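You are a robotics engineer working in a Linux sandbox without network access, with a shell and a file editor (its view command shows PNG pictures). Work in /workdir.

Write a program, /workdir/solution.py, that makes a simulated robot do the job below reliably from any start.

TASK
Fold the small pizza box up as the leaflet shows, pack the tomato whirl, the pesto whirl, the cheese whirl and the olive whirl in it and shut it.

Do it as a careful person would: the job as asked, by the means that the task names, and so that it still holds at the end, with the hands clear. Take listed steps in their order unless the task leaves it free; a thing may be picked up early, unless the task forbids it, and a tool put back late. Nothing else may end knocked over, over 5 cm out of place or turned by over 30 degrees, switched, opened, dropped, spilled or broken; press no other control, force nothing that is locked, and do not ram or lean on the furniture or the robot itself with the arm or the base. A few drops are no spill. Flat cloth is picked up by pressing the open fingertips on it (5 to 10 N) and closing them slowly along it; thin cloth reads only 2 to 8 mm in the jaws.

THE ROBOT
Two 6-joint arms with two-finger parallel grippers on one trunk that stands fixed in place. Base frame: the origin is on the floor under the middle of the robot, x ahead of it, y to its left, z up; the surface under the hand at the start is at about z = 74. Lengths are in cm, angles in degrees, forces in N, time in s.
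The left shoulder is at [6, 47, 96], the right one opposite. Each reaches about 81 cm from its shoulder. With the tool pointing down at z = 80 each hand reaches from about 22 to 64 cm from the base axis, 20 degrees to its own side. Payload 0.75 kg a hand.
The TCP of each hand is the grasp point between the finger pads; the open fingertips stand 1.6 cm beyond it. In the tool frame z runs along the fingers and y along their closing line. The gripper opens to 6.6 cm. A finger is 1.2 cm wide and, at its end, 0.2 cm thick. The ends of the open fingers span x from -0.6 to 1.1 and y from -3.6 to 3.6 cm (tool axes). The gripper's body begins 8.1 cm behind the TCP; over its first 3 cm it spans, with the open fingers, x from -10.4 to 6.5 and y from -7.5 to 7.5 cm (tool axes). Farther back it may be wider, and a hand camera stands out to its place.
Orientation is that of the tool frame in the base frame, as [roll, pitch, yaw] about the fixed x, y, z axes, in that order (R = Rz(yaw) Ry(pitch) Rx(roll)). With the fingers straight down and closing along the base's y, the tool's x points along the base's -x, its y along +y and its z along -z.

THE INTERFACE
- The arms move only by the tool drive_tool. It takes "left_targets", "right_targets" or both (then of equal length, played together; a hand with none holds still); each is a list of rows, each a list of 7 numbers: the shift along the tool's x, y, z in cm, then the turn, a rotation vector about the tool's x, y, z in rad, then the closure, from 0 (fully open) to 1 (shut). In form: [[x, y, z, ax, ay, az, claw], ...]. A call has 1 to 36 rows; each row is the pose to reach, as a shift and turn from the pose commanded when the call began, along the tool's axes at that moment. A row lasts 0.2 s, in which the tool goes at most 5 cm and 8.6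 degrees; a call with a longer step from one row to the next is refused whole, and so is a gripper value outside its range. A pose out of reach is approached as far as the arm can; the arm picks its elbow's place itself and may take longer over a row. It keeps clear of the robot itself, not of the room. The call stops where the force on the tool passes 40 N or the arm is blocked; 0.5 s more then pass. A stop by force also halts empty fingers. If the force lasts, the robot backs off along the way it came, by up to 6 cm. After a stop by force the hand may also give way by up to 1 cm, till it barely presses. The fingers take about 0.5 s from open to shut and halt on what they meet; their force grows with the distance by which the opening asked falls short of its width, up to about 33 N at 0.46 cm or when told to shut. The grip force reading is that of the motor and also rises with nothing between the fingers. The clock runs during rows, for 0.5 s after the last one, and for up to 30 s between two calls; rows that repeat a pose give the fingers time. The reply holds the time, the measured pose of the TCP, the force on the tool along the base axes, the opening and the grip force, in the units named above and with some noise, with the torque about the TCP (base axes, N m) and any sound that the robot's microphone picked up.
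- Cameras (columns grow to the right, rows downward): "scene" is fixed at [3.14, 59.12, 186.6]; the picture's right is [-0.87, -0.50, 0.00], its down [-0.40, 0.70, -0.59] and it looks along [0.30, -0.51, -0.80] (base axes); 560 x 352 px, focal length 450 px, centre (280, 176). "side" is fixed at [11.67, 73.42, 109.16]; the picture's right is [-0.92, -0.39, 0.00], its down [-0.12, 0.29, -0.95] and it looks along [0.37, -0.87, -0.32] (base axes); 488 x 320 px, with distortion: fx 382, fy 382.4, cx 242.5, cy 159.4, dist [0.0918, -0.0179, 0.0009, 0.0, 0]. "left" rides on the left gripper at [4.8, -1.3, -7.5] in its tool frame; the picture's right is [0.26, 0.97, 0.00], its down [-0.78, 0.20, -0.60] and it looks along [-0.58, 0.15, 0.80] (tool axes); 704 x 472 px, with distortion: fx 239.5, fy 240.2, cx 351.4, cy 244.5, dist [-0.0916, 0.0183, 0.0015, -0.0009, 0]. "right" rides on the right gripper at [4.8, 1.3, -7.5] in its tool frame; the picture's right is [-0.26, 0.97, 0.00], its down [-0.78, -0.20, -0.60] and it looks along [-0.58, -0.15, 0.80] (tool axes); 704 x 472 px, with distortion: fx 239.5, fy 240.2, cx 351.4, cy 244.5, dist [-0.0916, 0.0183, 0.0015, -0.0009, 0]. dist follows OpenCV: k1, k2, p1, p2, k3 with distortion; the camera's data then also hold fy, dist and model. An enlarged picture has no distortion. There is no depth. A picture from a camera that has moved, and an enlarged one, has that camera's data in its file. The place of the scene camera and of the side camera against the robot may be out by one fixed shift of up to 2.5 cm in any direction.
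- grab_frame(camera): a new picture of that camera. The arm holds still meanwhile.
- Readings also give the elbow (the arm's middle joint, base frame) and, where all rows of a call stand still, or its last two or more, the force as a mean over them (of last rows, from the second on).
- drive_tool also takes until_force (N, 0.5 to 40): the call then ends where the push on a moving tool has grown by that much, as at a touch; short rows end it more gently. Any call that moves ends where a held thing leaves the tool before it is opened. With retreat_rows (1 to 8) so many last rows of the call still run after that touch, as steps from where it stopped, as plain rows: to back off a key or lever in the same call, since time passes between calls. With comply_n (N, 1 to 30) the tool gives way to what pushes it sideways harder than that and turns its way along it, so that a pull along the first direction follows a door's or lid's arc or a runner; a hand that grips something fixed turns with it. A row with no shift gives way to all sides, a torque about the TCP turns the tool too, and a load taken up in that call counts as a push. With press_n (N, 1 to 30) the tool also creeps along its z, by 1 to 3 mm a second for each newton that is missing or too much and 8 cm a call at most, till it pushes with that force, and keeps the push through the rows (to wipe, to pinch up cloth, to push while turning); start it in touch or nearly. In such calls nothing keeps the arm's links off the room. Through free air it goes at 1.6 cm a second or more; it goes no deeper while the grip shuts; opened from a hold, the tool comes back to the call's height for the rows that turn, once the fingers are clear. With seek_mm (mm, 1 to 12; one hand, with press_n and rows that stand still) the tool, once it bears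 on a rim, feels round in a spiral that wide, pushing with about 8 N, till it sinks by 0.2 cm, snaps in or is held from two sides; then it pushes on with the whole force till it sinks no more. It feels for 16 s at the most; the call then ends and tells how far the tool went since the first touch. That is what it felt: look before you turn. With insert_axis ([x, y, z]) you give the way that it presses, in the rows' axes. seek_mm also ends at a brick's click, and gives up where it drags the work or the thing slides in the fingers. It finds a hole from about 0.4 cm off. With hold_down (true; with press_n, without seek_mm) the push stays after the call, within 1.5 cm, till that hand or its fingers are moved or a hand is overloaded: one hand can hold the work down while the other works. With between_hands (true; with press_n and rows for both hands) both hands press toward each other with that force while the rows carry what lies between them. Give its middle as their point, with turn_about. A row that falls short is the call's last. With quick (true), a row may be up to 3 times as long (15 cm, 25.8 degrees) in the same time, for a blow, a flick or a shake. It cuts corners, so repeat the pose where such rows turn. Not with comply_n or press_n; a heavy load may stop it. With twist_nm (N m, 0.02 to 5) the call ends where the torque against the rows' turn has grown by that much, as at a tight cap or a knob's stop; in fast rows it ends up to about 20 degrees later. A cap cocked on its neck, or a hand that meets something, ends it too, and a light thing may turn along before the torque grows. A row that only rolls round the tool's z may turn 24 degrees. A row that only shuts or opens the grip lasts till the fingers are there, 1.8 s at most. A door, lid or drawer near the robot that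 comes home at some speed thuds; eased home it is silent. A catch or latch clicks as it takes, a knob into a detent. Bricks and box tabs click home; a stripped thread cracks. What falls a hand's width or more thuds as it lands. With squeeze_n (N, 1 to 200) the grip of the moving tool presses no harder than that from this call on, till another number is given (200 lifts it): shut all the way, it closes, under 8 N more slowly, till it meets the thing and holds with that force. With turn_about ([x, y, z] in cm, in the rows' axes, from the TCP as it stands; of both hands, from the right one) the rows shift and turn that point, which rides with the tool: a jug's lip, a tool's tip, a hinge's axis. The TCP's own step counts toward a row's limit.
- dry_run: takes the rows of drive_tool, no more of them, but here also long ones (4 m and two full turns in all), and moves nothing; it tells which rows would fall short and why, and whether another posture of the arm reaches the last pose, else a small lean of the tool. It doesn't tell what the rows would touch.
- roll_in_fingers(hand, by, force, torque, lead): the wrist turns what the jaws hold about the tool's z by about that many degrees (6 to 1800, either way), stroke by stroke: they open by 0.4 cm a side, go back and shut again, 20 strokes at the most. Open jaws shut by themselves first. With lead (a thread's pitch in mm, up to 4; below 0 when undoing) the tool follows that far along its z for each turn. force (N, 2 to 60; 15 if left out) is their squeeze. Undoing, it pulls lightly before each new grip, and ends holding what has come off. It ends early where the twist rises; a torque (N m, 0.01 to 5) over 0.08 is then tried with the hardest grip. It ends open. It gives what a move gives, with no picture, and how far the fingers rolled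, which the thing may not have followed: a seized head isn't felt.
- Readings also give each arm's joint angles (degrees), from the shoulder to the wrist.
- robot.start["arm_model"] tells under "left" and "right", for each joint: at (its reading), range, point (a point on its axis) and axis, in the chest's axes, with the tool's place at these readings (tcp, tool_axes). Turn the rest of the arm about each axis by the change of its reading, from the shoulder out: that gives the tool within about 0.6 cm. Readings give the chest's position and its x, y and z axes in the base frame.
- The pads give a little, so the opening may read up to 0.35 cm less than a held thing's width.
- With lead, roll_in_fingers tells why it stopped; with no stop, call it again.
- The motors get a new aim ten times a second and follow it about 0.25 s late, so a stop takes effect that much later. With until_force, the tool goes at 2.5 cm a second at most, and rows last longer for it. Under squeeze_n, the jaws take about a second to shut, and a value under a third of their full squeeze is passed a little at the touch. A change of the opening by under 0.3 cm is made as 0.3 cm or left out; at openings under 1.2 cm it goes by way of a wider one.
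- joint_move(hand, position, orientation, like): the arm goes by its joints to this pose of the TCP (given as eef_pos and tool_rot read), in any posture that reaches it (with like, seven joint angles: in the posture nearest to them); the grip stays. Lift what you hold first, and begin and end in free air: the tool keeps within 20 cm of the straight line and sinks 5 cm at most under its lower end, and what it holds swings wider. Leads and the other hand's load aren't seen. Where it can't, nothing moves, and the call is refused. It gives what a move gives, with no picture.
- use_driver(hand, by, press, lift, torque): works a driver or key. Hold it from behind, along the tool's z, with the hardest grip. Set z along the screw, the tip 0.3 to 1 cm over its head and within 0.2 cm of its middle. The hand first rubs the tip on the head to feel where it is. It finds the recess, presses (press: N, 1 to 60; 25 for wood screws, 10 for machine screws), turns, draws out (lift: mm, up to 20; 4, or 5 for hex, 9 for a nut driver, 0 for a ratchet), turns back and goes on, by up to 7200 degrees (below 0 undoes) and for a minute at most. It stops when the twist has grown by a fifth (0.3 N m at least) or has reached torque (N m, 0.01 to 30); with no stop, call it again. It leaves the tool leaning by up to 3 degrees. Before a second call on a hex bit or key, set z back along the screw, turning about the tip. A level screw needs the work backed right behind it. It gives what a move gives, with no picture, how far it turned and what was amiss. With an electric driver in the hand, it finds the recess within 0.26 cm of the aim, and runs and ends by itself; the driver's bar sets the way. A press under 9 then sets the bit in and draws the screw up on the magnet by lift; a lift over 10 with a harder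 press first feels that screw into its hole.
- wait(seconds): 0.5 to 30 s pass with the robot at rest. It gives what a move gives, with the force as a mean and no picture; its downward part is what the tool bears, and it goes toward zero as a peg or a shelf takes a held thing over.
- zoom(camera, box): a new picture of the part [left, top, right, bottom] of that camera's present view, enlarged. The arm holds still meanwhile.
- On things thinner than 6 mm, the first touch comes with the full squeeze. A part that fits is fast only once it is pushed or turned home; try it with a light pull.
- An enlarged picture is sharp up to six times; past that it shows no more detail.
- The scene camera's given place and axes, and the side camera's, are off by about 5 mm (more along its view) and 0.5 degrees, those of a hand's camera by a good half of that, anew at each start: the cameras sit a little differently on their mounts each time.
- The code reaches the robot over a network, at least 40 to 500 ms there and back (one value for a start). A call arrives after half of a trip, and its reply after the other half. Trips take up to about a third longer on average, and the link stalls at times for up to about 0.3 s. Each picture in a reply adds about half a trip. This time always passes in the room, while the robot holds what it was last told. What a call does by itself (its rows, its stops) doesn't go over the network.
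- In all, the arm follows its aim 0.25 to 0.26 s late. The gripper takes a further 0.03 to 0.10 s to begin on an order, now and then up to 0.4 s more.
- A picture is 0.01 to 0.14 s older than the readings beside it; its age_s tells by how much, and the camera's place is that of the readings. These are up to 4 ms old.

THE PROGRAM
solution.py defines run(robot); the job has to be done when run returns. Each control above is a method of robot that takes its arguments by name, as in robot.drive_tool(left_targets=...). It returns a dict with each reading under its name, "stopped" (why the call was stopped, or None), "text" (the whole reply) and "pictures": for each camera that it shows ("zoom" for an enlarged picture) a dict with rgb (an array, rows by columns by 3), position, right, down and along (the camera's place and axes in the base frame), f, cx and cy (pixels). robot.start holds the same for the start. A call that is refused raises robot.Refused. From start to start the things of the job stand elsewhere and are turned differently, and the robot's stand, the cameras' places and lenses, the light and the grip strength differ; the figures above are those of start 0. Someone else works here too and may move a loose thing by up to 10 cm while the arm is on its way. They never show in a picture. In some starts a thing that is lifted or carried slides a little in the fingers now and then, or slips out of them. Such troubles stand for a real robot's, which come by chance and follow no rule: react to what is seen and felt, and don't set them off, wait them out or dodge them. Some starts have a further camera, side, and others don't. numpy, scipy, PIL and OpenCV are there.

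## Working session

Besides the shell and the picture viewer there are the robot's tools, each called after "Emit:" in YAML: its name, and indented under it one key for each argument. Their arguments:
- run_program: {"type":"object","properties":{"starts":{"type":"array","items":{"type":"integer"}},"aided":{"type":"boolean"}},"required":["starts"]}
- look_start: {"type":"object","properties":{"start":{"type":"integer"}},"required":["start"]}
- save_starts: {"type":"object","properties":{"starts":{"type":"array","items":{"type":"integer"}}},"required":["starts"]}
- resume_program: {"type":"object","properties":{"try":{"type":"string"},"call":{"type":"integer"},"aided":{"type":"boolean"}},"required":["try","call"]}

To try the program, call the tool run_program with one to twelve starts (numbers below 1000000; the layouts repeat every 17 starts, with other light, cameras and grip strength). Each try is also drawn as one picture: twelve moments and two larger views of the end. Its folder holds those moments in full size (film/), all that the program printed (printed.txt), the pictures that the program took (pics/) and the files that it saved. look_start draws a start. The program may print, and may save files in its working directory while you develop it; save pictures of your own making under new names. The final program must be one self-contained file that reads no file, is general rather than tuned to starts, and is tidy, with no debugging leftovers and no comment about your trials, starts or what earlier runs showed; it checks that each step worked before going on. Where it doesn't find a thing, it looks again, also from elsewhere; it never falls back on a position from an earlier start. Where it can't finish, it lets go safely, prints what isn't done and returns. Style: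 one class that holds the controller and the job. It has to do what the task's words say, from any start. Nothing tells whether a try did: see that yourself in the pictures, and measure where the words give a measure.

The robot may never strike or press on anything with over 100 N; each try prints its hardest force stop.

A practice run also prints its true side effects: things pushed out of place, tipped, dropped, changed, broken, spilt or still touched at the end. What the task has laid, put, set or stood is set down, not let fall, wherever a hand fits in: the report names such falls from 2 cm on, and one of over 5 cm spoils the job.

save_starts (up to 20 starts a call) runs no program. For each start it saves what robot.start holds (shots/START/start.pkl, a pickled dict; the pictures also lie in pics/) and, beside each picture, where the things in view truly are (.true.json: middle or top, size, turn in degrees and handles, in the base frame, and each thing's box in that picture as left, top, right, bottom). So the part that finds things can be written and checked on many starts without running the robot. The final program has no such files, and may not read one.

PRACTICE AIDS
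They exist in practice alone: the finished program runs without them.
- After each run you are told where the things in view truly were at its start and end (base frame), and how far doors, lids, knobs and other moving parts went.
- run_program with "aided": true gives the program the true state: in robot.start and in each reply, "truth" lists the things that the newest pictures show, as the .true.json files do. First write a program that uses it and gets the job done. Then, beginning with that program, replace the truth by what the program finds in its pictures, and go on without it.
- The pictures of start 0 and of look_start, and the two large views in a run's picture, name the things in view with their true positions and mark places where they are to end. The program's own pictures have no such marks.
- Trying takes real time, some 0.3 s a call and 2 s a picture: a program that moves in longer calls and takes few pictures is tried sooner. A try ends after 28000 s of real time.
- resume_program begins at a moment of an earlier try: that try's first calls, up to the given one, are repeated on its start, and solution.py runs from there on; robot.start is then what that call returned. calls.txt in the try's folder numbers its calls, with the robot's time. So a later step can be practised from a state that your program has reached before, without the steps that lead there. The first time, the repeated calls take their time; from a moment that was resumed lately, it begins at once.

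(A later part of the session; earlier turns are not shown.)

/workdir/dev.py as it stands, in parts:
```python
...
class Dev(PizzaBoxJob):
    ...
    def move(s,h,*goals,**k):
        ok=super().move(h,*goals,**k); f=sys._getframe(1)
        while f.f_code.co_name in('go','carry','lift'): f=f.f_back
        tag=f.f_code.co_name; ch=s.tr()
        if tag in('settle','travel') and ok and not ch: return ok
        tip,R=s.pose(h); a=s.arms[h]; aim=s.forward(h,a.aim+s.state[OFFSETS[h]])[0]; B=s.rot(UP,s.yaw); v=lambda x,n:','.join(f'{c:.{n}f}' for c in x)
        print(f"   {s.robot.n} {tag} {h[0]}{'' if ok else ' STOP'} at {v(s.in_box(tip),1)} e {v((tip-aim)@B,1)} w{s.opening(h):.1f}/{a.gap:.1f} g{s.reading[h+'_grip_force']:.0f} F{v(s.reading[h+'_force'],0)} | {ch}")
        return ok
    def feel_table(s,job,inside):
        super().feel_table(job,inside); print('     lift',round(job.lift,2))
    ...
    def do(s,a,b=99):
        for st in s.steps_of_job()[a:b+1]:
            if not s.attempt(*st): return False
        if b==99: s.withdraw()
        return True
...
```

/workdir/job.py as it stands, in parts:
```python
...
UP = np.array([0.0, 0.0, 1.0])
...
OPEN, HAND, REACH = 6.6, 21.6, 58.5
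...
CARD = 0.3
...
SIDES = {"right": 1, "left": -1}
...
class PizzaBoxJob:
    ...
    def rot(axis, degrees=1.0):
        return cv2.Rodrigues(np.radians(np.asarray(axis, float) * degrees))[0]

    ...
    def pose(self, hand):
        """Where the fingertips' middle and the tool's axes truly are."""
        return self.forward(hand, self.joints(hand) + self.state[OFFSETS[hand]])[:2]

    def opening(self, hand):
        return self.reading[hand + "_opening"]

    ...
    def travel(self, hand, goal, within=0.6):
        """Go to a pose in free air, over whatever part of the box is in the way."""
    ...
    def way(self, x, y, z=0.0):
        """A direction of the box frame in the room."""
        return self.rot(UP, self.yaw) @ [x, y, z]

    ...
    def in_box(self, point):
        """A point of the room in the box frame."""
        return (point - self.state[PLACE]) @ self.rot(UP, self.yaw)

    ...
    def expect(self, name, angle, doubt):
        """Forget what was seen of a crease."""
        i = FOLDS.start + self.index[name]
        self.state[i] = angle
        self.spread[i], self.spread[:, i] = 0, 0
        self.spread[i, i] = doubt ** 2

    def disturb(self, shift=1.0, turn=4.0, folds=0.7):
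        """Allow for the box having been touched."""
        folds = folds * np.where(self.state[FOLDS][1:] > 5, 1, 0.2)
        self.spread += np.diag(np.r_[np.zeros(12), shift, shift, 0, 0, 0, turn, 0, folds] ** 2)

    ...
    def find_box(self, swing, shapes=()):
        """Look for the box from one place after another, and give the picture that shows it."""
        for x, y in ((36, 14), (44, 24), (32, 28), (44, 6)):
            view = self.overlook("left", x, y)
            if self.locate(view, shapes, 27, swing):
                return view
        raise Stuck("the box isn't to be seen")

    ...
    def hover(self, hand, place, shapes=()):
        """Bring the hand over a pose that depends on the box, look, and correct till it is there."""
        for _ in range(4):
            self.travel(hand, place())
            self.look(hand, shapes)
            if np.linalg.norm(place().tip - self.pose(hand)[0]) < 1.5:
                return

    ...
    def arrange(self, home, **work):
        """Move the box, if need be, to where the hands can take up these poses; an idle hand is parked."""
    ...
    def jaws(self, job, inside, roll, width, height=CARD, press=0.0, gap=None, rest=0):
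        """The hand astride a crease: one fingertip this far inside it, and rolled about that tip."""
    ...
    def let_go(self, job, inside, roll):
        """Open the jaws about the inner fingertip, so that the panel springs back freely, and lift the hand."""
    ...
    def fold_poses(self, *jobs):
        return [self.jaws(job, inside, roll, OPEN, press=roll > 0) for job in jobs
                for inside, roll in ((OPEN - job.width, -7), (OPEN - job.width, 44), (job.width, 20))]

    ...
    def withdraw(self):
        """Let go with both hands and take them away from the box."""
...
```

```bash
cd /workdir && cat > e5.py <<'E'
from dev import *
import json
def draw(g):
    U=g.uniform; L=lambda a,b:float(np.exp(U(np.log(a),np.log(b))))
    return dict(pre=U(.1,1.2),skim=U(.85,1.05),r0=U(-3.8,-1.2),ap=float(g.choice([0,1.5,3])),v1=L(.4,1.5),wait=int(g.choice([0,0,2,4])),d=int(g.integers(-3,3)),n=int(g.choice([1,2,3,5])),
      close=U(.6,1.4),v2=L(.4,3),press=U(10,19),sq=L(4,16),yaw=0,lean=0)
def trial(s,job,p,top=6):
    hand=job.hand; p0=p; p=SimpleNamespace(**p)
    s.hover(hand,lambda: s.jaws(job,1.5,0,OPEN,9))
    inside=OPEN-job.width; job.skew=p.yaw
    s.feel_table(job,inside-0.7)
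    inward=-s.way(*s.outward[s.index[job.panel]])
    def J(*a,**k):
        g=s.jaws(job,*a,**k); g.frame=s.rot(inward,p.lean)@g.frame; g.tip=g.tip+UP*0.45*abs(np.sin(np.radians(p.lean))); return g
    above=J(inside-0.5,-8,OPEN,1.8); inside+=p.pre; lo=p.r0-p.ap
    landing=[J(inside-0.5-p.pre,-8,OPEN,p.skim,rest=1),J(inside,-8,OPEN,p.skim),J(inside,lo,OPEN,max(CARD,-0.105*lo),p.press)]
    a=np.linspace(lo,p.r0,int(round(p.ap/p.v1))+1)
    b=[p.r0]; 
    while b[-1]<top: b.append(min(top,b[-1]+(p.v2 if b[-1]<1.5 else max(p.v2,1.5))))
    tilts=np.r_[a,[p.r0]*p.wait,b[1:]]; k0=max(len(a)-1+p.d,0)
    shuts=np.clip((np.arange(len(tilts))-k0+1)/p.n,0,1)
    pinch=[J(inside-shut/4,tilt,OPEN-shut/2,max(CARD,-0.105*tilt),p.press,OPEN-p.close*shut) for tilt,shut in zip(tilts,shuts)]
    s.travel(hand,above,0.2); P=lambda:np.array(s.robot.T[job.panel]['centre'])@inward; x0=P(); r00=s.robot.T[job.panel]['now']
    ok=s.move(hand,*landing,step=0.4,turn=2); x1=P(); F0=s.reading[hand+'_force']; w0=s.opening(hand); T0=s.reading[hand+'_wrist_torque']
    tip,R=s.pose(hand); hs=[float(s.in_box(tip+k*job.outer*3.3*R[:,1])[2]-job.lift) for k in(1,-1)]
    ok=ok and s.move(hand,*pinch,squeeze_n=p.sq); ang=s.robot.T[job.panel]['now']; w=s.opening(hand); F=s.reading[hand+'_force']; g=s.reading[hand+'_grip_force']; x2=P()
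    s.let_go(job,inside,top); r=s.robot.T[job.panel]['now']; s.expect(job.panel,0,1); s.disturb(0.5,1)
    return dict(p0,panel=job.panel,ok=int(ok),lift=job.lift,ang=ang,w=w,w0=w0,g=g,rest=r,r00=r00,m1=x1-x0,m2=x2-x1,byaw=s.yaw%360,F0=list(F0),F=list(F),hs=hs,box=list(s.state[12:14]))
def study(s,draw,n=(14,24),seed=None):
    g=np.random.default_rng(int(abs(s.state[12])*1e6)%99991); s.dump=False; out=open('study.jsonl','w',buffering=1); sys.stdout=open('/dev/null','w')
    sides=[s.job("left",f"{side} side",(8.15*sign,-2),-sign,5.1) for side,sign in SIDES.items()]
    wings=[s.job("right",f"{side} wing",(7.7*sign,24),sign,4.3) for side,sign in SIDES.items()]
    for jobs,home,k in((wings,(38,14),n[1]),(sides,(40,17),n[0])):
        for i in range(k):
            for job in jobs:
                try:
                    s.arrange(home,**{job.hand:s.fold_poses(*jobs)}); print(json.dumps(trial(s,job,draw(g)),default=float),file=out)
                except Stuck as e: print(json.dumps(dict(err=str(e))),file=out); s.withdraw(); s.disturb(2,6,2); s.find_box(48,())
E
cat > solution.py <<'E'
import sys
sys.path.insert(0,'/workdir')
from e5 import *
@guard
def run(robot):
    d=Dev(robot); d.do(0,0); study(d,draw)
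E
python3 -c "import e5; print(e5.draw(e5.np.random.default_rng(0)))"
```

```text
{'pre': 0.8006578560535996, 'skim': 0.9039573427527741, 'r0': -3.6934688377658937, 'ap': 0.0, 'v1': 1.1719323366713497, 'wait': 0, 'd': 0, 'n': 5, 'close': 1.085308620613744, 'v2': 1.7394589077860478, 'press': 14.892624923188805, 'sq': 14.622771266276214, 'yaw': 0, 'lean': 0}
```

Emit:
run_program:
  starts: [33,42,28,48,35,44,39,41,37,43]
  aided: true

```text
start 33: the program ran to its end; ended at 1481 s after 921 calls; force stops 7, the hardest at 48 N; side effects: none; picture: runs/092_start33/film.png
truly, at the start (base frame, cm): small pizza box middle [35.6, 9.7, 74.1], turned 173.0 degrees; tomato whirl middle [31.8, -39.0, 75.5], turned -69.0 degrees; small pizza box inside top [35.6, 9.5, 74.3], turned 173.0 degrees; pesto whirl middle [34.8, -47.0, 75.5], turned 1.0 degrees; cheese whirl middle [39.8, -35.9, 75.5], turned 71.0 degrees; olive whirl middle [42.9, -44.0, 75.5], turned 141.0 degrees; small pizza box back wall middle [34.2, -1.5, 74.1], turned to -0.0 degrees (shut 90.0, open 0.0); small pizza box right back ear middle [23.6, -0.1, 74.1], turned to 0.0 degrees (shut 90.0, open 0.0); small pizza box lid middle [32.8, -12.1, 74.1], turned to 0.0 degrees (shut 90.0, open 0.0); small pizza box right lid wing middle [23.2, -11.2, 74.1], turned to 0.0 degrees (shut 90.0, open 0.0); small baking tray middle [37.3, -41.5, 74.5], turned -69.0 degrees; small pizza box right side middle [24.9, 11.0, 74.1], turned to -0.0 degrees (shut 90.0, open 0.0); small pizza box lid flap middle [31.6, -22.2, 74.1], turned to 0.0 degrees (shut 90.0, open 0.0); small pizza box left back ear middle [44.8, -2.8, 74.1], turned to 0.0 degrees (shut 90.0, open 0.0); small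 pizza box left lid wing middle [42.4, -13.6, 74.1], turned to 0.0 degrees (shut 90.0, open 0.0); small pizza box left side middle [46.2, 8.3, 74.1], turned to -0.0 degrees (shut 90.0, open 0.0)
truly, at the end (base frame, cm): small pizza box middle [36.0, 17.6, 74.1], turned 160.0 degrees; tomato whirl middle [31.8, -39.0, 75.5], turned -69.0 degrees; small pizza box inside top [35.9, 17.4, 74.3], turned 160.0 degrees; pesto whirl middle [34.8, -47.0, 75.5], turned 1.0 degrees; cheese whirl middle [39.8, -35.9, 75.5], turned 71.0 degrees; olive whirl middle [42.9, -44.0, 75.5], turned 141.0 degrees; small pizza box left side middle [46.0, 14.0, 74.2], turned to 0.0 degrees (shut 90.0, open 0.0); small pizza box left front ear middle [49.8, 24.5, 74.2], turned to 0.5 degrees (shut 90.0, open 0.0); small pizza box left back ear middle [42.2, 3.5, 74.2], turned to 0.3 degrees (shut 90.0, open 0.0); small pizza box front wall middle [39.8, 28.2, 74.2], turned to 0.0 degrees (shut 90.0, open 0.0); small pizza box wall top middle [40.8, 30.9, 74.2], turned to 0.0 degrees (shut 90.0, open 0.0); small pizza box back wall middle [32.1, 7.0, 74.2], turned to 0.0 degrees (shut 90.0, open 0.0); small pizza box inner wall middle [41.7, 33.6, 74.2], turned to -0.0 degrees (shut 90.0, open 0.0); small pizza box right side middle [25.9, 21.2, 74.2], turned to 0.1 degrees (shut 90.0, open 0.0); small pizza box right front ear middle [29.7, 31.8, 74.2], turned to 0.2 degrees (shut 90.0, open 0.0); small pizza box left lid wing middle [37.5, -6.6, 74.2], turned to 0.3 degrees (shut 90.0, open 0.0)
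truly, parts that move: small pizza box back wall turns from 90 (shut) to 0 (open) degrees: -0 at the start, -0.2 to 0.1 on the way, 0 at the end; small pizza box right back ear turns from 90 (shut) to 0 (open) degrees: 0 at the start, 0 to 0.5 on the way, 0.4 at the end; small pizza box lid turns from 90 (shut) to 0 (open) degrees: 0 at the start, 0 to 0.1 on the way, 0 at the end; small pizza box right lid wing turns from 90 (shut) to 0 (open) degrees: 0 at the start, 0 to 0.9 on the way, 0.3 at the end; small pizza box right side turns from 90 (shut) to 0 (open) degrees: -0 at the start, -0 to 11.4 on the way, 0.1 at the end; small pizza box lid flap turns from 90 (shut) to 0 (open) degrees: 0 at the start, 0 to 0.3 on the way, 0.3 at the end; small pizza box left back ear turns from 90 (shut) to 0 (open) degrees: 0 at the start, 0 to 0.5 on the way, 0.3 at the end; small pizza box left lid wing turns from 90 (shut) to 0 (open) degrees: 0 at the start, -0.7 to 13.4 on the way, 0.3 at the end

start 42: the program ran to its end; ended at 1810 s after 856 calls; force stops 3, the hardest at 40 N; side effects: none; picture: runs/092_start42/film.png
truly, at the start (base frame, cm): small pizza box middle [43.1, 11.3, 74.1], turned 174.0 degrees; tomato whirl middle [32.3, -39.1, 75.5], turned -85.0 degrees; small pizza box inside top [43.1, 11.1, 74.3], turned 174.0 degrees; pesto whirl middle [33.0, -47.6, 75.5], turned -15.0 degrees; cheese whirl middle [40.8, -38.3, 75.5], turned 55.0 degrees; olive whirl middle [41.5, -46.9, 75.5], turned 125.0 degrees; small pizza box right back ear middle [31.2, 1.4, 74.1], turned to 0.0 degrees (shut 90.0, open 0.0); small pizza box back wall middle [41.9, 0.1, 74.1], turned to -0.0 degrees (shut 90.0, open 0.0); small pizza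 box right lid wing middle [31.0, -9.8, 74.1], turned to 0.0 degrees (shut 90.0, open 0.0); small pizza box lid middle [40.7, -10.5, 74.1], turned to 0.0 degrees (shut 90.0, open 0.0); small pizza box right side middle [32.5, 12.5, 74.1], turned to -0.0 degrees (shut 90.0, open 0.0); small pizza box left back ear middle [52.5, -1.0, 74.1], turned to 0.0 degrees (shut 90.0, open 0.0); small baking tray middle [36.9, -43.0, 74.5], turned -85.0 degrees; small pizza box left lid wing middle [50.3, -11.9, 74.1], turned to 0.0 degrees (shut 90.0, open 0.0); small pizza box lid flap middle [39.6, -20.7, 74.1], turned to 0.0 degrees (shut 90.0, open 0.0); small pizza box left side middle [53.8, 10.1, 74.1], turned to -0.0 degrees (shut 90.0, open 0.0)
truly, at the end (base frame, cm): small pizza box middle [37.9, 17.5, 74.1], turned 164.0 degrees; tomato whirl middle [32.3, -39.1, 75.5], turned -85.0 degrees; small pizza box inside top [37.8, 17.3, 74.3], turned 164.0 degrees; pesto whirl middle [33.0, -47.6, 75.5], turned -15.0 degrees; cheese whirl middle [40.8, -38.3, 75.5], turned 55.0 degrees; olive whirl middle [41.5, -46.9, 75.5], turned 125.0 degrees; small pizza box left side middle [48.2, 14.5, 74.2], turned to 0.0 degrees (shut 90.0, open 0.0); small pizza box left front ear middle [51.3, 25.3, 74.2], turned to 0.2 degrees (shut 90.0, open 0.0); small pizza box left back ear middle [45.0, 3.8, 74.2], turned to 0.3 degrees (shut 90.0, open 0.0); small pizza box front wall middle [41.0, 28.3, 74.2], turned to 0.0 degrees (shut 90.0, open 0.0); small pizza box wall top middle [41.8, 31.1, 74.2], turned to -0.0 degrees (shut 90.0, open 0.0); small pizza box back wall middle [34.8, 6.7, 74.1], turned to 0.0 degrees (shut 90.0, open 0.0); small pizza box inner wall middle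 [42.6, 33.8, 74.2], turned to -0.0 degrees (shut 90.0, open 0.0); small pizza box right side middle [27.6, 20.5, 74.2], turned to 0.3 degrees (shut 90.0, open 0.0); small pizza box right front ear middle [30.8, 31.3, 74.2], turned to 0.2 degrees (shut 90.0, open 0.0); small pizza box left lid wing middle [41.0, -6.6, 74.2], turned to 0.6 degrees (shut 90.0, open 0.0)
truly, parts that move: small pizza box right back ear turns from 90 (shut) to 0 (open) degrees: 0 at the start, 0 to 0.4 on the way, 0.4 at the end; small pizza box back wall turns from 90 (shut) to 0 (open) degrees: -0 at the start, -0.2 to 0.1 on the way, 0 at the end; small pizza box right lid wing turns from 90 (shut) to 0 (open) degrees: 0 at the start, 0 to 13.1 on the way, 0.3 at the end; small pizza box lid turns from 90 (shut) to 0 (open) degrees: 0 at the start, 0 to 0.2 on the way, 0 at the end; small pizza box right side turns from 90 (shut) to 0 (open) degrees: -0 at the start, -0 to 11.6 on the way, 0.3 at the end; small pizza box left back ear turns from 90 (shut) to 0 (open) degrees: 0 at the start, 0 to 0.3 on the way, 0.3 at the end; small pizza box left lid wing turns from 90 (shut) to 0 (open) degrees: 0 at the start, 0 to 13.7 on the way, 0.6 at the end; small pizza box lid flap turns from 90 (shut) to 0 (open) degrees: 0 at the start, 0 to 0.3 on the way, 0.3 at the end

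start 28: the program ran to its end; ended at 1684 s after 937 calls; force stops 5, the hardest at 47 N; side effects: none; picture: runs/092_start28/film.png
truly, at the start (base frame, cm): small pizza box middle [49.6, 9.8, 74.1], turned 175.0 degrees; tomato whirl middle [29.5, -34.1, 75.5], turned -92.0 degrees; small pizza box inside top [49.5, 9.6, 74.3], turned 175.0 degrees; pesto whirl middle [29.2, -42.7, 75.5], turned -22.0 degrees; cheese whirl middle [38.1, -34.4, 75.5], turned 48.0 degrees; olive whirl middle [37.8, -43.0, 75.5], turned 118.0 degrees; small pizza box right back ear middle [38.0, -0.5, 74.1], turned to 0.0 degrees (shut 90.0, open 0.0); small pizza box right lid wing middle [38.0, -11.6, 74.1], turned to 0.0 degrees (shut 90.0, open 0.0); small pizza box right side middle [38.9, 10.7, 74.1], turned to -0.0 degrees (shut 90.0, open 0.0); small pizza box back wall middle [48.6, -1.4, 74.1], turned to -0.0 degrees (shut 90.0, open 0.0); small pizza box lid middle [47.7, -12.1, 74.1], turned to 0.0 degrees (shut 90.0, open 0.0); small baking tray middle [33.7, -38.5, 74.5], turned -92.0 degrees; small pizza box right front ear middle [39.8, 21.9, 74.1], turned to -0.0 degrees (shut 90.0, open 0.0); small pizza box lid flap middle [46.9, -22.3, 74.1], turned to 0.0 degrees (shut 90.0, open 0.0); small pizza box left back ear middle [59.3, -2.3, 74.1], turned to 0.0 degrees (shut 90.0, open 0.0); small pizza box left lid wing middle [57.3, -13.2, 74.1], turned to 0.0 degrees (shut 90.0, open 0.0)
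truly, at the end (base frame, cm): small pizza box middle [39.4, 13.5, 74.2], turned -169.0 degrees; tomato whirl middle [29.5, -34.1, 75.5], turned -92.0 degrees; small pizza box inside top [39.4, 13.3, 74.3], turned -169.0 degrees; pesto whirl middle [29.2, -42.7, 75.5], turned -22.0 degrees; cheese whirl middle [38.1, -34.4, 75.5], turned 48.0 degrees; olive whirl middle [37.8, -43.0, 75.5], turned 118.0 degrees; small pizza box left side middle [49.9, 15.6, 74.2], turned to 0.0 degrees (shut 90.0, open 0.0); small pizza box left front ear middle [47.7, 26.6, 74.2], turned to 0.4 degrees (shut 90.0, open 0.0); small pizza box left back ear middle [52.1, 4.6, 74.2], turned to 0.3 degrees (shut 90.0, open 0.0); small pizza box front wall middle [37.2, 24.5, 74.2], turned to 0.1 degrees (shut 90.0, open 0.0); small pizza box wall top middle [36.6, 27.3, 74.2], turned to 0.0 degrees (shut 90.0, open 0.0); small pizza box back wall middle [41.6, 2.5, 74.2], turned to -0.0 degrees (shut 90.0, open 0.0); small pizza box inner wall middle [36.1, 30.1, 74.2], turned to -0.0 degrees (shut 90.0, open 0.0); small pizza box right side middle [28.9, 11.4, 74.2], turned to 0.9 degrees (shut 90.0, open 0.0); small pizza box right front ear middle [26.7, 22.4, 74.2], turned to 0.2 degrees (shut 90.0, open 0.0); small pizza box left lid wing middle [53.2, -6.4, 74.3], turned to 4.6 degrees (shut 90.0, open 0.0)
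truly, parts that move: small pizza box right back ear turns from 90 (shut) to 0 (open) degrees: 0 at the start, 0 to 0.3 on the way, 0.2 at the end; small pizza box right lid wing turns from 90 (shut) to 0 (open) degrees: 0 at the start, -0.1 to 14 on the way, 0.1 at the end; small pizza box right side turns from 90 (shut) to 0 (open) degrees: -0 at the start, -0 to 11.7 on the way, 0.9 at the end; small pizza box back wall turns from 90 (shut) to 0 (open) degrees: -0 at the start, -0.3 to 0.1 on the way, -0 at the end; small pizza box lid turns from 90 (shut) to 0 (open) degrees: 0 at the start, 0 to 0.2 on the way, 0 at the end; small pizza box right front ear turns from 90 (shut) to 0 (open) degrees: -0 at the start, -0 to 0.2 on the way, 0.2 at the end; small pizza box lid flap turns from 90 (shut) to 0 (open) degrees: 0 at the start, 0 to 0.4 on the way, 0.4 at the end; small pizza box left back ear turns from 90 (shut) to 0 (open) degrees: 0 at the start, 0 to 0.4 on the way, 0.3 at the end

start 48: the program ran to its end; ended at 950 s after 533 calls; force stops 0; side effects: none; picture: runs/092_start48/film.png
truly, at the start (base frame, cm): small pizza box middle [33.1, 11.2, 74.1], turned 161.0 degrees; tomato whirl middle [28.0, -39.0, 75.5], turned -93.0 degrees; small pizza box inside top [33.1, 11.1, 74.3], turned 161.0 degrees; pesto whirl middle [27.6, -47.5, 75.5], turned -23.0 degrees; cheese whirl middle [36.6, -39.4, 75.5], turned 47.0 degrees; olive whirl middle [36.2, -48.0, 75.5], turned 117.0 degrees; small pizza box back wall middle [29.5, 0.6, 74.1], turned to -0.0 degrees (shut 90.0, open 0.0); small pizza box lid middle [26.0, -9.5, 74.1], turned to 0.0 degrees (shut 90.0, open 0.0); small pizza box left back ear middle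 [39.6, -2.8, 74.1], turned to 0.0 degrees (shut 90.0, open 0.0); small pizza box right back ear middle [19.4, 4.2, 74.1], turned to 0.0 degrees (shut 90.0, open 0.0); small pizza box left lid wing middle [35.0, -12.9, 74.1], turned to 0.0 degrees (shut 90.0, open 0.0); small pizza box right lid wing middle [16.7, -6.6, 74.1], turned to 0.0 degrees (shut 90.0, open 0.0); small pizza box lid flap middle [22.7, -19.2, 74.1], turned to 0.0 degrees (shut 90.0, open 0.0); small pizza box left side middle [43.3, 7.8, 74.1], turned to -0.0 degrees (shut 90.0, open 0.0); small pizza box right side middle [23.0, 14.7, 74.1], turned to -0.0 degrees (shut 90.0, open 0.0); small pizza box front wall middle [36.8, 21.9, 74.1], turned to -0.0 degrees (shut 90.0, open 0.0)
truly, at the end (base frame, cm): small pizza box middle [42.5, 14.9, 74.2], turned 142.0 degrees; tomato whirl middle [28.0, -39.0, 75.5], turned -93.0 degrees; small pizza box inside top [42.4, 14.8, 74.3], turned 142.0 degrees; pesto whirl middle [27.6, -47.5, 75.5], turned -23.0 degrees; cheese whirl middle [36.6, -39.4, 75.5], turned 47.0 degrees; olive whirl middle [36.2, -48.0, 75.5], turned 117.0 degrees; small pizza box right side middle [34.0, 21.5, 74.2], turned to 0.4 degrees (shut 90.0, open 0.0); small pizza box back wall middle [35.6, 6.0, 74.2], turned to -0.0 degrees (shut 90.0, open 0.0); small pizza box right back ear middle [27.2, 12.6, 74.2], turned to 0.2 degrees (shut 90.0, open 0.0); small pizza box left side middle [51.0, 8.4, 74.2], turned to 0.3 degrees (shut 90.0, open 0.0); small pizza box front wall middle [49.3, 23.8, 74.1], turned to 0.0 degrees (shut 90.0, open 0.0); small pizza box left back ear middle [44.1, -0.4, 74.2], turned to 0.3 degrees (shut 90.0, open 0.0); small baking tray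 middle [32.1, -43.5, 74.5], turned -93.0 degrees; small pizza box right front ear middle [40.9, 30.4, 74.2], turned to 0.0 degrees (shut 90.0, open 0.0); small pizza box lid middle [29.1, -2.4, 74.1], turned to 0.0 degrees (shut 90.0, open 0.0); small pizza box wall top middle [51.1, 26.1, 74.2], turned to 0.0 degrees (shut 90.0, open 0.0)
truly, parts that move: small pizza box back wall turns from 90 (shut) to 0 (open) degrees: -0 at the start, -0.1 to 0.1 on the way, -0 at the end; small pizza box lid turns from 90 (shut) to 0 (open) degrees: 0 at the start, 0 to 0.1 on the way, 0 at the end; small pizza box left back ear turns from 90 (shut) to 0 (open) degrees: 0 at the start, 0 to 0.3 on the way, 0.3 at the end; small pizza box right back ear turns from 90 (shut) to 0 (open) degrees: 0 at the start, 0 to 0.2 on the way, 0.2 at the end; small pizza box left lid wing turns from 90 (shut) to 0 (open) degrees: 0 at the start, 0 to 12.4 on the way, 1.4 at the end; small pizza box right lid wing turns from 90 (shut) to 0 (open) degrees: 0 at the start, 0 to 0.3 on the way, 0.3 at the end; small pizza box lid flap turns from 90 (shut) to 0 (open) degrees: 0 at the start, 0 to 0.2 on the way, 0.2 at the end; small pizza box left side turns from 90 (shut) to 0 (open) degrees: -0 at the start, -0 to 0.3 on the way, 0.3 at the end

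start 35: the program ran to its end; ended at 1459 s after 891 calls; force stops 0; side effects: none; picture: runs/092_start35/film.png
truly, at the start (base frame, cm): small pizza box middle [41.1, 13.0, 74.1], turned 175.0 degrees; tomato whirl middle [48.4, -27.9, 75.5], turned -99.0 degrees; small pizza box inside top [41.0, 12.9, 74.3], turned 175.0 degrees; pesto whirl middle [47.1, -36.4, 75.5], turned -29.0 degrees; cheese whirl middle [56.9, -29.2, 75.5], turned 41.0 degrees; olive whirl middle [55.6, -37.7, 75.5], turned 111.0 degrees; small pizza box lid flap middle [38.5, -19.0, 74.1], turned to 0.0 degrees (shut 90.0, open 0.0); small baking tray middle [52.0, -32.8, 74.5], turned -99.0 degrees; small pizza box right back ear middle [29.5, 2.7, 74.1], turned to 0.0 degrees (shut 90.0, open 0.0); small pizza box right lid wing middle [29.6, -8.4, 74.1], turned to 0.0 degrees (shut 90.0, open 0.0); small pizza box lid middle [39.3, -8.8, 74.1], turned to 0.0 degrees (shut 90.0, open 0.0); small pizza box back wall middle [40.2, 1.9, 74.1], turned to -0.0 degrees (shut 90.0, open 0.0); small pizza box right side middle [30.4, 13.9, 74.1], turned to -0.0 degrees (shut 90.0, open 0.0); small pizza box left lid wing middle [49.0, -9.9, 74.1], turned to 0.0 degrees (shut 90.0, open 0.0); small pizza box left back ear middle [50.8, 1.1, 74.1], turned to 0.0 degrees (shut 90.0, open 0.0); small pizza box right front ear middle [31.3, 25.1, 74.1], turned to -0.0 degrees (shut 90.0, open 0.0)
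truly, at the end (base frame, cm): small pizza box middle [37.8, 16.6, 74.1], turned 159.0 degrees; tomato whirl middle [48.6, -28.0, 75.5], turned -99.0 degrees; small pizza box inside top [37.7, 16.5, 74.3], turned 159.0 degrees; pesto whirl middle [47.2, -36.5, 75.5], turned -30.0 degrees; cheese whirl middle [57.1, -29.4, 75.5], turned 41.0 degrees; olive whirl middle [55.7, -37.9, 75.5], turned 110.0 degrees; small pizza box left side middle [47.7, 12.8, 74.2], turned to 0.1 degrees (shut 90.0, open 0.0); small pizza box left front ear middle [51.8, 23.3, 74.2], turned to 0.2 degrees (shut 90.0, open 0.0); small pizza box left back ear middle [43.7, 2.3, 74.2], turned to 0.3 degrees (shut 90.0, open 0.0); small pizza box front wall middle [41.8, 27.1, 74.2], turned to 0.1 degrees (shut 90.0, open 0.0); small pizza box wall top middle [42.9, 29.8, 74.2], turned to -0.0 degrees (shut 90.0, open 0.0); small pizza box back wall middle [33.7, 6.2, 74.2], turned to 0.0 degrees (shut 90.0, open 0.0); small pizza box inner wall middle [43.9, 32.4, 74.2], turned to 0.0 degrees (shut 90.0, open 0.0); small pizza box right side middle [27.8, 20.5, 74.2], turned to 0.1 degrees (shut 90.0, open 0.0); small pizza box right front ear middle [31.8, 31.0, 74.2], turned to 0.2 degrees (shut 90.0, open 0.0); small pizza box left lid wing middle [38.7, -7.6, 74.2], turned to 0.1 degrees (shut 90.0, open 0.0)
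truly, parts that move: small pizza box lid flap turns from 90 (shut) to 0 (open) degrees: 0 at the start, -0.1 to 0.4 on the way, 0.3 at the end; small pizza box right back ear turns from 90 (shut) to 0 (open) degrees: 0 at the start, 0 to 0.2 on the way, 0.1 at the end; small pizza box right lid wing turns from 90 (shut) to 0 (open) degrees: 0 at the start, 0 to 18.8 on the way, 5 at the end; small pizza box lid turns from 90 (shut) to 0 (open) degrees: 0 at the start, 0 to 0.1 on the way, 0 at the end; small pizza box back wall turns from 90 (shut) to 0 (open) degrees: -0 at the start, -0.1 to 0.1 on the way, 0 at the end; small pizza box right side turns from 90 (shut) to 0 (open) degrees: -0 at the start, -0.3 to 12.9 on the way, 0.1 at the end; small pizza box left lid wing turns from 90 (shut) to 0 (open) degrees: 0 at the start, 0 to 13.3 on the way, 0.1 at the end; small pizza box left back ear turns from 90 (shut) to 0 (open) degrees: 0 at the start, 0 to 0.4 on the way, 0.3 at the end

start 44: the program ran to its end; ended at 1502 s after 927 calls; force stops 4, the hardest at 40 N; side effects: none; picture: runs/092_start44/film.png
truly, at the start (base frame, cm): small pizza box middle [35.1, 14.5, 74.1], turned -177.0 degrees; tomato whirl middle [45.2, -30.1, 75.5], turned -96.0 degrees; small pizza box inside top [35.2, 14.4, 74.3], turned -177.0 degrees; pesto whirl middle [44.3, -38.6, 75.5], turned -26.0 degrees; cheese whirl middle [53.8, -31.0, 75.5], turned 44.0 degrees; olive whirl middle [52.9, -39.5, 75.5], turned 114.0 degrees; small pizza box right back ear middle [25.1, 2.8, 74.1], turned to 0.0 degrees (shut 90.0, open 0.0); small pizza box back wall middle [35.7, 3.3, 74.1], turned to -0.0 degrees (shut 90.0, open 0.0); small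 pizza box right side middle [24.4, 13.9, 74.1], turned to -0.0 degrees (shut 90.0, open 0.0); small pizza box lid flap middle [36.9, -17.6, 74.1], turned to 0.0 degrees (shut 90.0, open 0.0); small baking tray middle [49.1, -34.8, 74.5], turned -96.0 degrees; small pizza box right lid wing middle [26.7, -8.2, 74.1], turned to 0.0 degrees (shut 90.0, open 0.0); small pizza box lid middle [36.3, -7.4, 74.1], turned to 0.0 degrees (shut 90.0, open 0.0); small pizza box left back ear middle [46.4, 3.9, 74.1], turned to 0.0 degrees (shut 90.0, open 0.0); small pizza box left side middle [45.8, 15.1, 74.1], turned to -0.0 degrees (shut 90.0, open 0.0); small pizza box right front ear middle [23.8, 25.2, 74.1], turned to -0.0 degrees (shut 90.0, open 0.0)
truly, at the end (base frame, cm): small pizza box middle [38.6, 17.0, 74.2], turned 173.0 degrees; tomato whirl middle [45.2, -30.1, 75.5], turned -96.0 degrees; small pizza box inside top [38.5, 16.9, 74.3], turned 173.0 degrees; pesto whirl middle [44.3, -38.6, 75.5], turned -26.0 degrees; cheese whirl middle [53.8, -31.0, 75.5], turned 44.0 degrees; olive whirl middle [52.9, -39.5, 75.5], turned 114.0 degrees; small pizza box left side middle [49.2, 15.7, 74.2], turned to 0.8 degrees (shut 90.0, open 0.0); small pizza box left front ear middle [50.6, 26.8, 74.2], turned to 0.2 degrees (shut 90.0, open 0.0); small pizza box left back ear middle [47.8, 4.6, 74.2], turned to 0.4 degrees (shut 90.0, open 0.0); small pizza box front wall middle [40.0, 28.2, 74.2], turned to 0.1 degrees (shut 90.0, open 0.0); small pizza box wall top middle [40.4, 31.0, 74.2], turned to 0.0 degrees (shut 90.0, open 0.0); small pizza box back wall middle [37.1, 5.9, 74.2], turned to -0.0 degrees (shut 90.0, open 0.0); small pizza box inner wall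 middle [40.7, 33.9, 74.2], turned to -0.0 degrees (shut 90.0, open 0.0); small pizza box right side middle [27.9, 18.4, 74.2], turned to 0.1 degrees (shut 90.0, open 0.0); small pizza box right front ear middle [29.4, 29.5, 74.2], turned to 0.1 degrees (shut 90.0, open 0.0); small pizza box left lid wing middle [45.3, -6.3, 74.2], turned to 0.5 degrees (shut 90.0, open 0.0)
truly, parts that move: small pizza box right back ear turns from 90 (shut) to 0 (open) degrees: 0 at the start, 0 to 0.4 on the way, 0.3 at the end; small pizza box back wall turns from 90 (shut) to 0 (open) degrees: -0 at the start, -0.1 to 0.1 on the way, -0 at the end; small pizza box right side turns from 90 (shut) to 0 (open) degrees: -0 at the start, -0 to 12 on the way, 0.1 at the end; small pizza box lid flap turns from 90 (shut) to 0 (open) degrees: 0 at the start, 0 to 0.4 on the way, 0.4 at the end; small pizza box right lid wing turns from 90 (shut) to 0 (open) degrees: 0 at the start, 0 to 13.6 on the way, 0.2 at the end; small pizza box lid turns from 90 (shut) to 0 (open) degrees: 0 at the start, 0 to 0.1 on the way, -0 at the end; small pizza box left back ear turns from 90 (shut) to 0 (open) degrees: 0 at the start, 0 to 0.4 on the way, 0.4 at the end; small pizza box left side turns from 90 (shut) to 0 (open) degrees: -0 at the start, -0 to 11.9 on the way, 0.8 at the end

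start 39: the program ran to its end; ended at 1416 s after 887 calls; force stops 6, the hardest at 51 N; side effects: none; picture: runs/092_start39/film.png
truly, at the start (base frame, cm): small pizza box middle [44.0, 12.7, 74.1], turned 172.0 degrees; tomato whirl middle [37.1, -33.6, 75.5], turned -115.0 degrees; small pizza box inside top [44.0, 12.5, 74.3], turned 172.0 degrees; pesto whirl middle [33.4, -41.4, 75.5], turned -45.0 degrees; cheese whirl middle [44.9, -37.2, 75.5], turned 25.0 degrees; olive whirl middle [41.2, -45.0, 75.5], turned 95.0 degrees; small pizza box right back ear middle [31.9, 3.1, 74.1], turned to 0.0 degrees (shut 90.0, open 0.0); small pizza box right lid wing middle [31.3, -8.0, 74.1], turned to 0.0 degrees (shut 90.0, open 0.0); small pizza box back wall middle [42.4, 1.6, 74.1], turned to -0.0 degrees (shut 90.0, open 0.0); small pizza box lid middle [40.9, -9.0, 74.1], turned to 0.0 degrees (shut 90.0, open 0.0); small pizza box right side middle [33.4, 14.2, 74.1], turned to -0.0 degrees (shut 90.0, open 0.0); small pizza box lid flap middle [39.4, -19.2, 74.1], turned to 0.0 degrees (shut 90.0, open 0.0); small baking tray middle [39.2, -39.3, 74.5], turned -115.0 degrees; small pizza box left lid wing middle [50.4, -10.7, 74.1], turned to 0.0 degrees (shut 90.0, open 0.0); small pizza box left back ear middle [53.0, 0.1, 74.1], turned to 0.0 degrees (shut 90.0, open 0.0); small pizza box right front ear middle [35.1, 25.3, 74.1], turned to -0.0 degrees (shut 90.0, open 0.0)
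truly, at the end (base frame, cm): small pizza box middle [39.5, 16.6, 74.1], turned 165.0 degrees; tomato whirl middle [37.1, -33.6, 75.5], turned -115.0 degrees; small pizza box inside top [39.5, 16.4, 74.3], turned 165.0 degrees; pesto whirl middle [33.4, -41.4, 75.5], turned -45.0 degrees; cheese whirl middle [44.9, -37.2, 75.5], turned 25.0 degrees; olive whirl middle [41.2, -45.0, 75.5], turned 95.0 degrees; small pizza box left side middle [49.9, 13.8, 74.2], turned to 0.1 degrees (shut 90.0, open 0.0); small pizza box left front ear middle [52.8, 24.6, 74.2], turned to 0.2 degrees (shut 90.0, open 0.0); small pizza box left back ear middle [46.9, 3.0, 74.2], turned to 0.3 degrees (shut 90.0, open 0.0); small pizza box front wall middle [42.5, 27.4, 74.2], turned to 0.1 degrees (shut 90.0, open 0.0); small pizza box wall top middle [43.3, 30.2, 74.2], turned to 0.0 degrees (shut 90.0, open 0.0); small pizza box back wall middle [36.5, 5.8, 74.2], turned to 0.1 degrees (shut 90.0, open 0.0); small pizza box inner wall middle [44.1, 33.0, 74.2], turned to 0.0 degrees (shut 90.0, open 0.0); small pizza box right side middle [29.2, 19.5, 74.2], turned to 0.2 degrees (shut 90.0, open 0.0); small pizza box right front ear middle [32.2, 30.3, 74.2], turned to 0.2 degrees (shut 90.0, open 0.0); small pizza box left lid wing middle [42.9, -7.4, 74.2], turned to 0.3 degrees (shut 90.0, open 0.0)
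truly, parts that move: small pizza box right back ear turns from 90 (shut) to 0 (open) degrees: 0 at the start, 0 to 0.4 on the way, 0.4 at the end; small pizza box right lid wing turns from 90 (shut) to 0 (open) degrees: 0 at the start, 0 to 13.4 on the way, 0.5 at the end; small pizza box back wall turns from 90 (shut) to 0 (open) degrees: -0 at the start, -0.1 to 0.1 on the way, 0.1 at the end; small pizza box lid turns from 90 (shut) to 0 (open) degrees: 0 at the start, 0 to 0.1 on the way, 0 at the end; small pizza box right side turns from 90 (shut) to 0 (open) degrees: -0 at the start, -0 to 11.6 on the way, 0.2 at the end; small pizza box lid flap turns from 90 (shut) to 0 (open) degrees: 0 at the start, 0 to 0.2 on the way, 0.2 at the end; small pizza box left lid wing turns from 90 (shut) to 0 (open) degrees: 0 at the start, 0 to 13.4 on the way, 0.3 at the end; small pizza box left back ear turns from 90 (shut) to 0 (open) degrees: 0 at the start, 0 to 0.3 on the way, 0.3 at the end

start 41: the program ran to its end; ended at 1957 s after 943 calls; force stops 0; side effects: none; picture: runs/092_start41/film.png
truly, at the start (base frame, cm): small pizza box middle [41.1, 7.8, 74.1], turned -177.0 degrees; tomato whirl middle [35.7, -35.6, 75.5], turned -81.0 degrees; small pizza box inside top [41.1, 7.7, 74.3], turned -177.0 degrees; pesto whirl middle [37.1, -44.1, 75.5], turned -11.0 degrees; cheese whirl middle [44.2, -34.2, 75.5], turned 59.0 degrees; olive whirl middle [45.6, -42.7, 75.5], turned 129.0 degrees; small pizza box right back ear middle [31.0, -3.9, 74.1], turned to 0.0 degrees (shut 90.0, open 0.0); small pizza box right side middle [30.4, 7.3, 74.1], turned to -0.0 degrees (shut 90.0, open 0.0); small pizza box right lid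 wing middle [32.6, -14.9, 74.1], turned to 0.0 degrees (shut 90.0, open 0.0); small pizza box back wall middle [41.7, -3.4, 74.1], turned to -0.0 degrees (shut 90.0, open 0.0); small pizza box lid middle [42.2, -14.1, 74.1], turned to 0.0 degrees (shut 90.0, open 0.0); small baking tray middle [40.7, -39.2, 74.5], turned -81.0 degrees; small pizza box right front ear middle [29.8, 18.5, 74.1], turned to -0.0 degrees (shut 90.0, open 0.0); small pizza box lid flap middle [42.8, -24.3, 74.1], turned to 0.0 degrees (shut 90.0, open 0.0); small pizza box left back ear middle [52.4, -2.8, 74.1], turned to 0.0 degrees (shut 90.0, open 0.0); small pizza box left lid wing middle [51.9, -13.9, 74.1], turned to 0.0 degrees (shut 90.0, open 0.0)
truly, at the end (base frame, cm): small pizza box middle [38.1, 15.4, 74.1], turned -170.0 degrees; tomato whirl middle [35.7, -35.6, 75.5], turned -81.0 degrees; small pizza box inside top [38.1, 15.3, 74.3], turned -170.0 degrees; pesto whirl middle [37.1, -44.1, 75.5], turned -11.0 degrees; cheese whirl middle [44.2, -34.2, 75.5], turned 59.0 degrees; olive whirl middle [45.6, -42.7, 75.5], turned 129.0 degrees; small pizza box left side middle [48.6, 17.4, 74.2], turned to 0.0 degrees (shut 90.0, open 0.0); small pizza box left front ear middle [46.6, 28.4, 74.2], turned to 0.3 degrees (shut 90.0, open 0.0); small pizza box left back ear middle [50.6, 6.4, 74.2], turned to 0.3 degrees (shut 90.0, open 0.0); small pizza box front wall middle [36.1, 26.5, 74.2], turned to 0.1 degrees (shut 90.0, open 0.0); small pizza box wall top middle [35.6, 29.3, 74.2], turned to -0.0 degrees (shut 90.0, open 0.0); small pizza box back wall middle [40.1, 4.4, 74.1], turned to -0.0 degrees (shut 90.0, open 0.0); small pizza box inner wall middle [35.1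, 32.1, 74.2], turned to -0.0 degrees (shut 90.0, open 0.0); small pizza box right side middle [27.5, 13.5, 74.2], turned to 0.2 degrees (shut 90.0, open 0.0); small pizza box right front ear middle [25.5, 24.6, 74.2], turned to 0.2 degrees (shut 90.0, open 0.0); small pizza box left lid wing middle [51.6, -4.7, 74.2], turned to 0.3 degrees (shut 90.0, open 0.0)
truly, parts that move: small pizza box right back ear turns from 90 (shut) to 0 (open) degrees: 0 at the start, 0 to 0.6 on the way, 0.5 at the end; small pizza box right side turns from 90 (shut) to 0 (open) degrees: -0 at the start, -0 to 11.8 on the way, 0.2 at the end; small pizza box right lid wing turns from 90 (shut) to 0 (open) degrees: 0 at the start, -0.2 to 14.2 on the way, 0.2 at the end; small pizza box back wall turns from 90 (shut) to 0 (open) degrees: -0 at the start, -0.3 to 0.1 on the way, -0 at the end; small pizza box lid turns from 90 (shut) to 0 (open) degrees: 0 at the start, 0 to 0.2 on the way, 0.1 at the end; small pizza box right front ear turns from 90 (shut) to 0 (open) degrees: -0 at the start, -0 to 0.2 on the way, 0.2 at the end; small pizza box lid flap turns from 90 (shut) to 0 (open) degrees: 0 at the start, 0 to 0.4 on the way, 0.3 at the end; small pizza box left back ear turns from 90 (shut) to 0 (open) degrees: 0 at the start, 0 to 0.3 on the way, 0.3 at the end

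start 37: the program ran to its end; ended at 1638 s after 952 calls; force stops 1, the hardest at 50 N; side effects: none; picture: runs/092_start37/film.png
truly, at the start (base frame, cm): small pizza box middle [38.6, 13.1, 74.1], turned -157.0 degrees; tomato whirl middle [44.8, -29.1, 75.5], turned -89.0 degrees; small pizza box inside top [38.6, 12.9, 74.3], turned -157.0 degrees; pesto whirl middle [44.9, -37.7, 75.5], turned -19.0 degrees; cheese whirl middle [53.4, -29.0, 75.5], turned 51.0 degrees; olive whirl middle [53.5, -37.6, 75.5], turned 121.0 degrees; small pizza box right side middle [28.7, 8.9, 74.1], turned to 0.0 degrees (shut 90.0, open 0.0); small pizza box right back ear middle [33.0, -1.4, 74.1], turned to 0.0 degrees (shut 90.0, open 0.0); small pizza box back wall middle [42.9, 2.7, 74.1], turned to -0.0 degrees (shut 90.0, open 0.0); small pizza box right lid wing middle [38.2, -11.2, 74.1], turned to 0.0 degrees (shut 90.0, open 0.0); small pizza box right front ear middle [24.3, 19.3, 74.1], turned to -0.0 degrees (shut 90.0, open 0.0); small baking tray middle [49.2, -33.4, 74.5], turned -89.0 degrees; small pizza box lid flap middle [51.0, -16.6, 74.1], turned to 0.0 degrees (shut 90.0, open 0.0); small pizza box front wall middle [34.2, 23.4, 74.1], turned to -0.0 degrees (shut 90.0, open 0.0); small pizza box lid middle [47.0, -7.1, 74.1], turned to 0.0 degrees (shut 90.0, open 0.0); small pizza box wall top middle [33.1, 26.1, 74.1], turned to -0.0 degrees (shut 90.0, open 0.0)
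truly, at the end (base frame, cm): small pizza box middle [30.0, 15.2, 74.1], turned -125.0 degrees; tomato whirl middle [45.7, -32.6, 75.5], turned -87.0 degrees; small pizza box inside top [30.1, 15.1, 74.3], turned -125.0 degrees; pesto whirl middle [46.1, -41.1, 75.5], turned -18.0 degrees; cheese whirl middle [54.2, -32.2, 75.5], turned 53.0 degrees; olive whirl middle [54.6, -40.7, 75.5], turned 123.0 degrees; small pizza box left side middle [36.1, 24.0, 74.2], turned to 1.4 degrees (shut 90.0, open 0.0); small pizza box left front ear middle [26.8, 30.4, 74.2], turned to 0.3 degrees (shut 90.0, open 0.0); small pizza box left back ear middle [45.3, 17.7, 74.2], turned to 0.3 degrees (shut 90.0, open 0.0); small pizza box front wall middle [20.8, 21.6, 74.2], turned to 0.0 degrees (shut 90.0, open 0.0); small pizza box wall top middle [18.4, 23.3, 74.2], turned to -0.0 degrees (shut 90.0, open 0.0); small pizza box back wall middle [39.2, 8.8, 74.1], turned to 0.0 degrees (shut 90.0, open 0.0); small pizza box inner wall middle [16.0, 24.9, 74.2], turned to -0.0 degrees (shut 90.0, open 0.0); small pizza box right side middle [23.9, 6.4, 74.2], turned to 0.3 degrees (shut 90.0, open 0.0); small pizza box right front ear middle [14.7, 12.8, 74.2], turned to -0.1 degrees (shut 90.0, open 0.0); small pizza box left lid wing middle [53.8, 10.5, 74.2], turned to 1.3 degrees (shut 90.0, open 0.0)
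truly, parts that move: small pizza box right side turns from 90 (shut) to 0 (open) degrees: 0 at the start, 0 to 0.4 on the way, 0.3 at the end; small pizza box right back ear turns from 90 (shut) to 0 (open) degrees: 0 at the start, 0 to 0.7 on the way, 0.3 at the end; small pizza box back wall turns from 90 (shut) to 0 (open) degrees: -0 at the start, -0.2 to 0.1 on the way, 0 at the end; small pizza box right lid wing turns from 90 (shut) to 0 (open) degrees: 0 at the start, 0 to 14.2 on the way, 0.2 at the end; small pizza box right front ear turns from 90 (shut) to 0 (open) degrees: -0 at the start, -0.1 to -0 on the way, -0.1 at the end; small pizza box lid flap turns from 90 (shut) to 0 (open) degrees: 0 at the start, -0.1 to 0.3 on the way, 0.2 at the end; small pizza box front wall turns from 90 (shut) to 0 (open) degrees: -0 at the start, -0 to 0.3 on the way, 0 at the end; small pizza box lid turns from 90 (shut) to 0 (open) degrees: 0 at the start, 0 to 0.2 on the way, -0 at the end

start 43: the program ran to its end; ended at 1973 s after 954 calls; force stops 0; side effects: none; picture: runs/092_start43/film.png
truly, at the start (base frame, cm): small pizza box middle [44.3, 6.6, 74.1], turned -179.0 degrees; tomato whirl middle [32.5, -37.8, 75.5], turned -96.0 degrees; small pizza box inside top [44.3, 6.4, 74.3], turned -179.0 degrees; pesto whirl middle [31.6, -46.3, 75.5], turned -26.0 degrees; cheese whirl middle [41.1, -38.7, 75.5], turned 44.0 degrees; olive whirl middle [40.2, -47.2, 75.5], turned 114.0 degrees; small pizza box right back ear middle [33.8, -4.8, 74.1], turned to 0.0 degrees (shut 90.0, open 0.0); small pizza box right side middle [33.5, 6.4, 74.1], turned to -0.0 degrees (shut 90.0, open 0.0); small pizza box right lid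 wing middle [35.0, -15.9, 74.1], turned to 0.0 degrees (shut 90.0, open 0.0); small pizza box back wall middle [44.5, -4.6, 74.1], turned to -0.0 degrees (shut 90.0, open 0.0); small baking tray middle [36.3, -42.5, 74.5], turned -96.0 degrees; small pizza box right front ear middle [33.3, 17.6, 74.1], turned to -0.0 degrees (shut 90.0, open 0.0); small pizza box lid middle [44.7, -15.3, 74.1], turned to 0.0 degrees (shut 90.0, open 0.0); small pizza box front wall middle [44.0, 17.8, 74.1], turned to -0.0 degrees (shut 90.0, open 0.0); small pizza box left back ear middle [55.2, -4.4, 74.1], turned to 0.0 degrees (shut 90.0, open 0.0); small pizza box wall top middle [44.0, 20.7, 74.1], turned to -0.0 degrees (shut 90.0, open 0.0)
truly, at the end (base frame, cm): small pizza box middle [39.3, 16.4, 74.1], turned 178.0 degrees; tomato whirl middle [32.5, -37.8, 75.5], turned -96.0 degrees; small pizza box inside top [39.2, 16.2, 74.3], turned 178.0 degrees; pesto whirl middle [31.6, -46.3, 75.5], turned -26.0 degrees; cheese whirl middle [41.1, -38.7, 75.5], turned 44.0 degrees; olive whirl middle [40.2, -47.2, 75.5], turned 114.0 degrees; small pizza box left side middle [50.0, 16.0, 74.2], turned to 0.0 degrees (shut 90.0, open 0.0); small pizza box left front ear middle [50.4, 27.2, 74.2], turned to 0.4 degrees (shut 90.0, open 0.0); small pizza box left back ear middle [49.5, 4.8, 74.2], turned to 0.3 degrees (shut 90.0, open 0.0); small pizza box front wall middle [39.7, 27.6, 74.2], turned to 0.3 degrees (shut 90.0, open 0.0); small pizza box wall top middle [39.8, 30.5, 74.2], turned to 0.0 degrees (shut 90.0, open 0.0); small pizza box back wall middle [38.8, 5.2, 74.2], turned to 0.0 degrees (shut 90.0, open 0.0); small pizza box inner wall middle [40.0, 33.4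, 74.2], turned to -0.0 degrees (shut 90.0, open 0.0); small pizza box right side middle [28.5, 16.9, 74.2], turned to 0.2 degrees (shut 90.0, open 0.0); small pizza box right front ear middle [29.0, 28.1, 74.2], turned to 0.1 degrees (shut 90.0, open 0.0); small pizza box left lid wing middle [48.0, -6.2, 74.2], turned to 0.2 degrees (shut 90.0, open 0.0)
truly, parts that move: small pizza box right back ear turns from 90 (shut) to 0 (open) degrees: 0 at the start, 0 to 0.3 on the way, 0.2 at the end; small pizza box right side turns from 90 (shut) to 0 (open) degrees: -0 at the start, -0 to 12.2 on the way, 0.2 at the end; small pizza box right lid wing turns from 90 (shut) to 0 (open) degrees: 0 at the start, 0 to 13.7 on the way, 0.2 at the end; small pizza box back wall turns from 90 (shut) to 0 (open) degrees: -0 at the start, -0.1 to 0.1 on the way, 0 at the end; small pizza box right front ear turns from 90 (shut) to 0 (open) degrees: -0 at the start, -0 to 0.2 on the way, 0.1 at the end; small pizza box lid turns from 90 (shut) to 0 (open) degrees: 0 at the start, 0 to 0.1 on the way, -0 at the end; small pizza box front wall turns from 90 (shut) to 0 (open) degrees: -0 at the start, -0 to 0.3 on the way, 0.3 at the end; small pizza box left back ear turns from 90 (shut) to 0 (open) degrees: 0 at the start, 0 to 0.3 on the way, 0.3 at the end
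```

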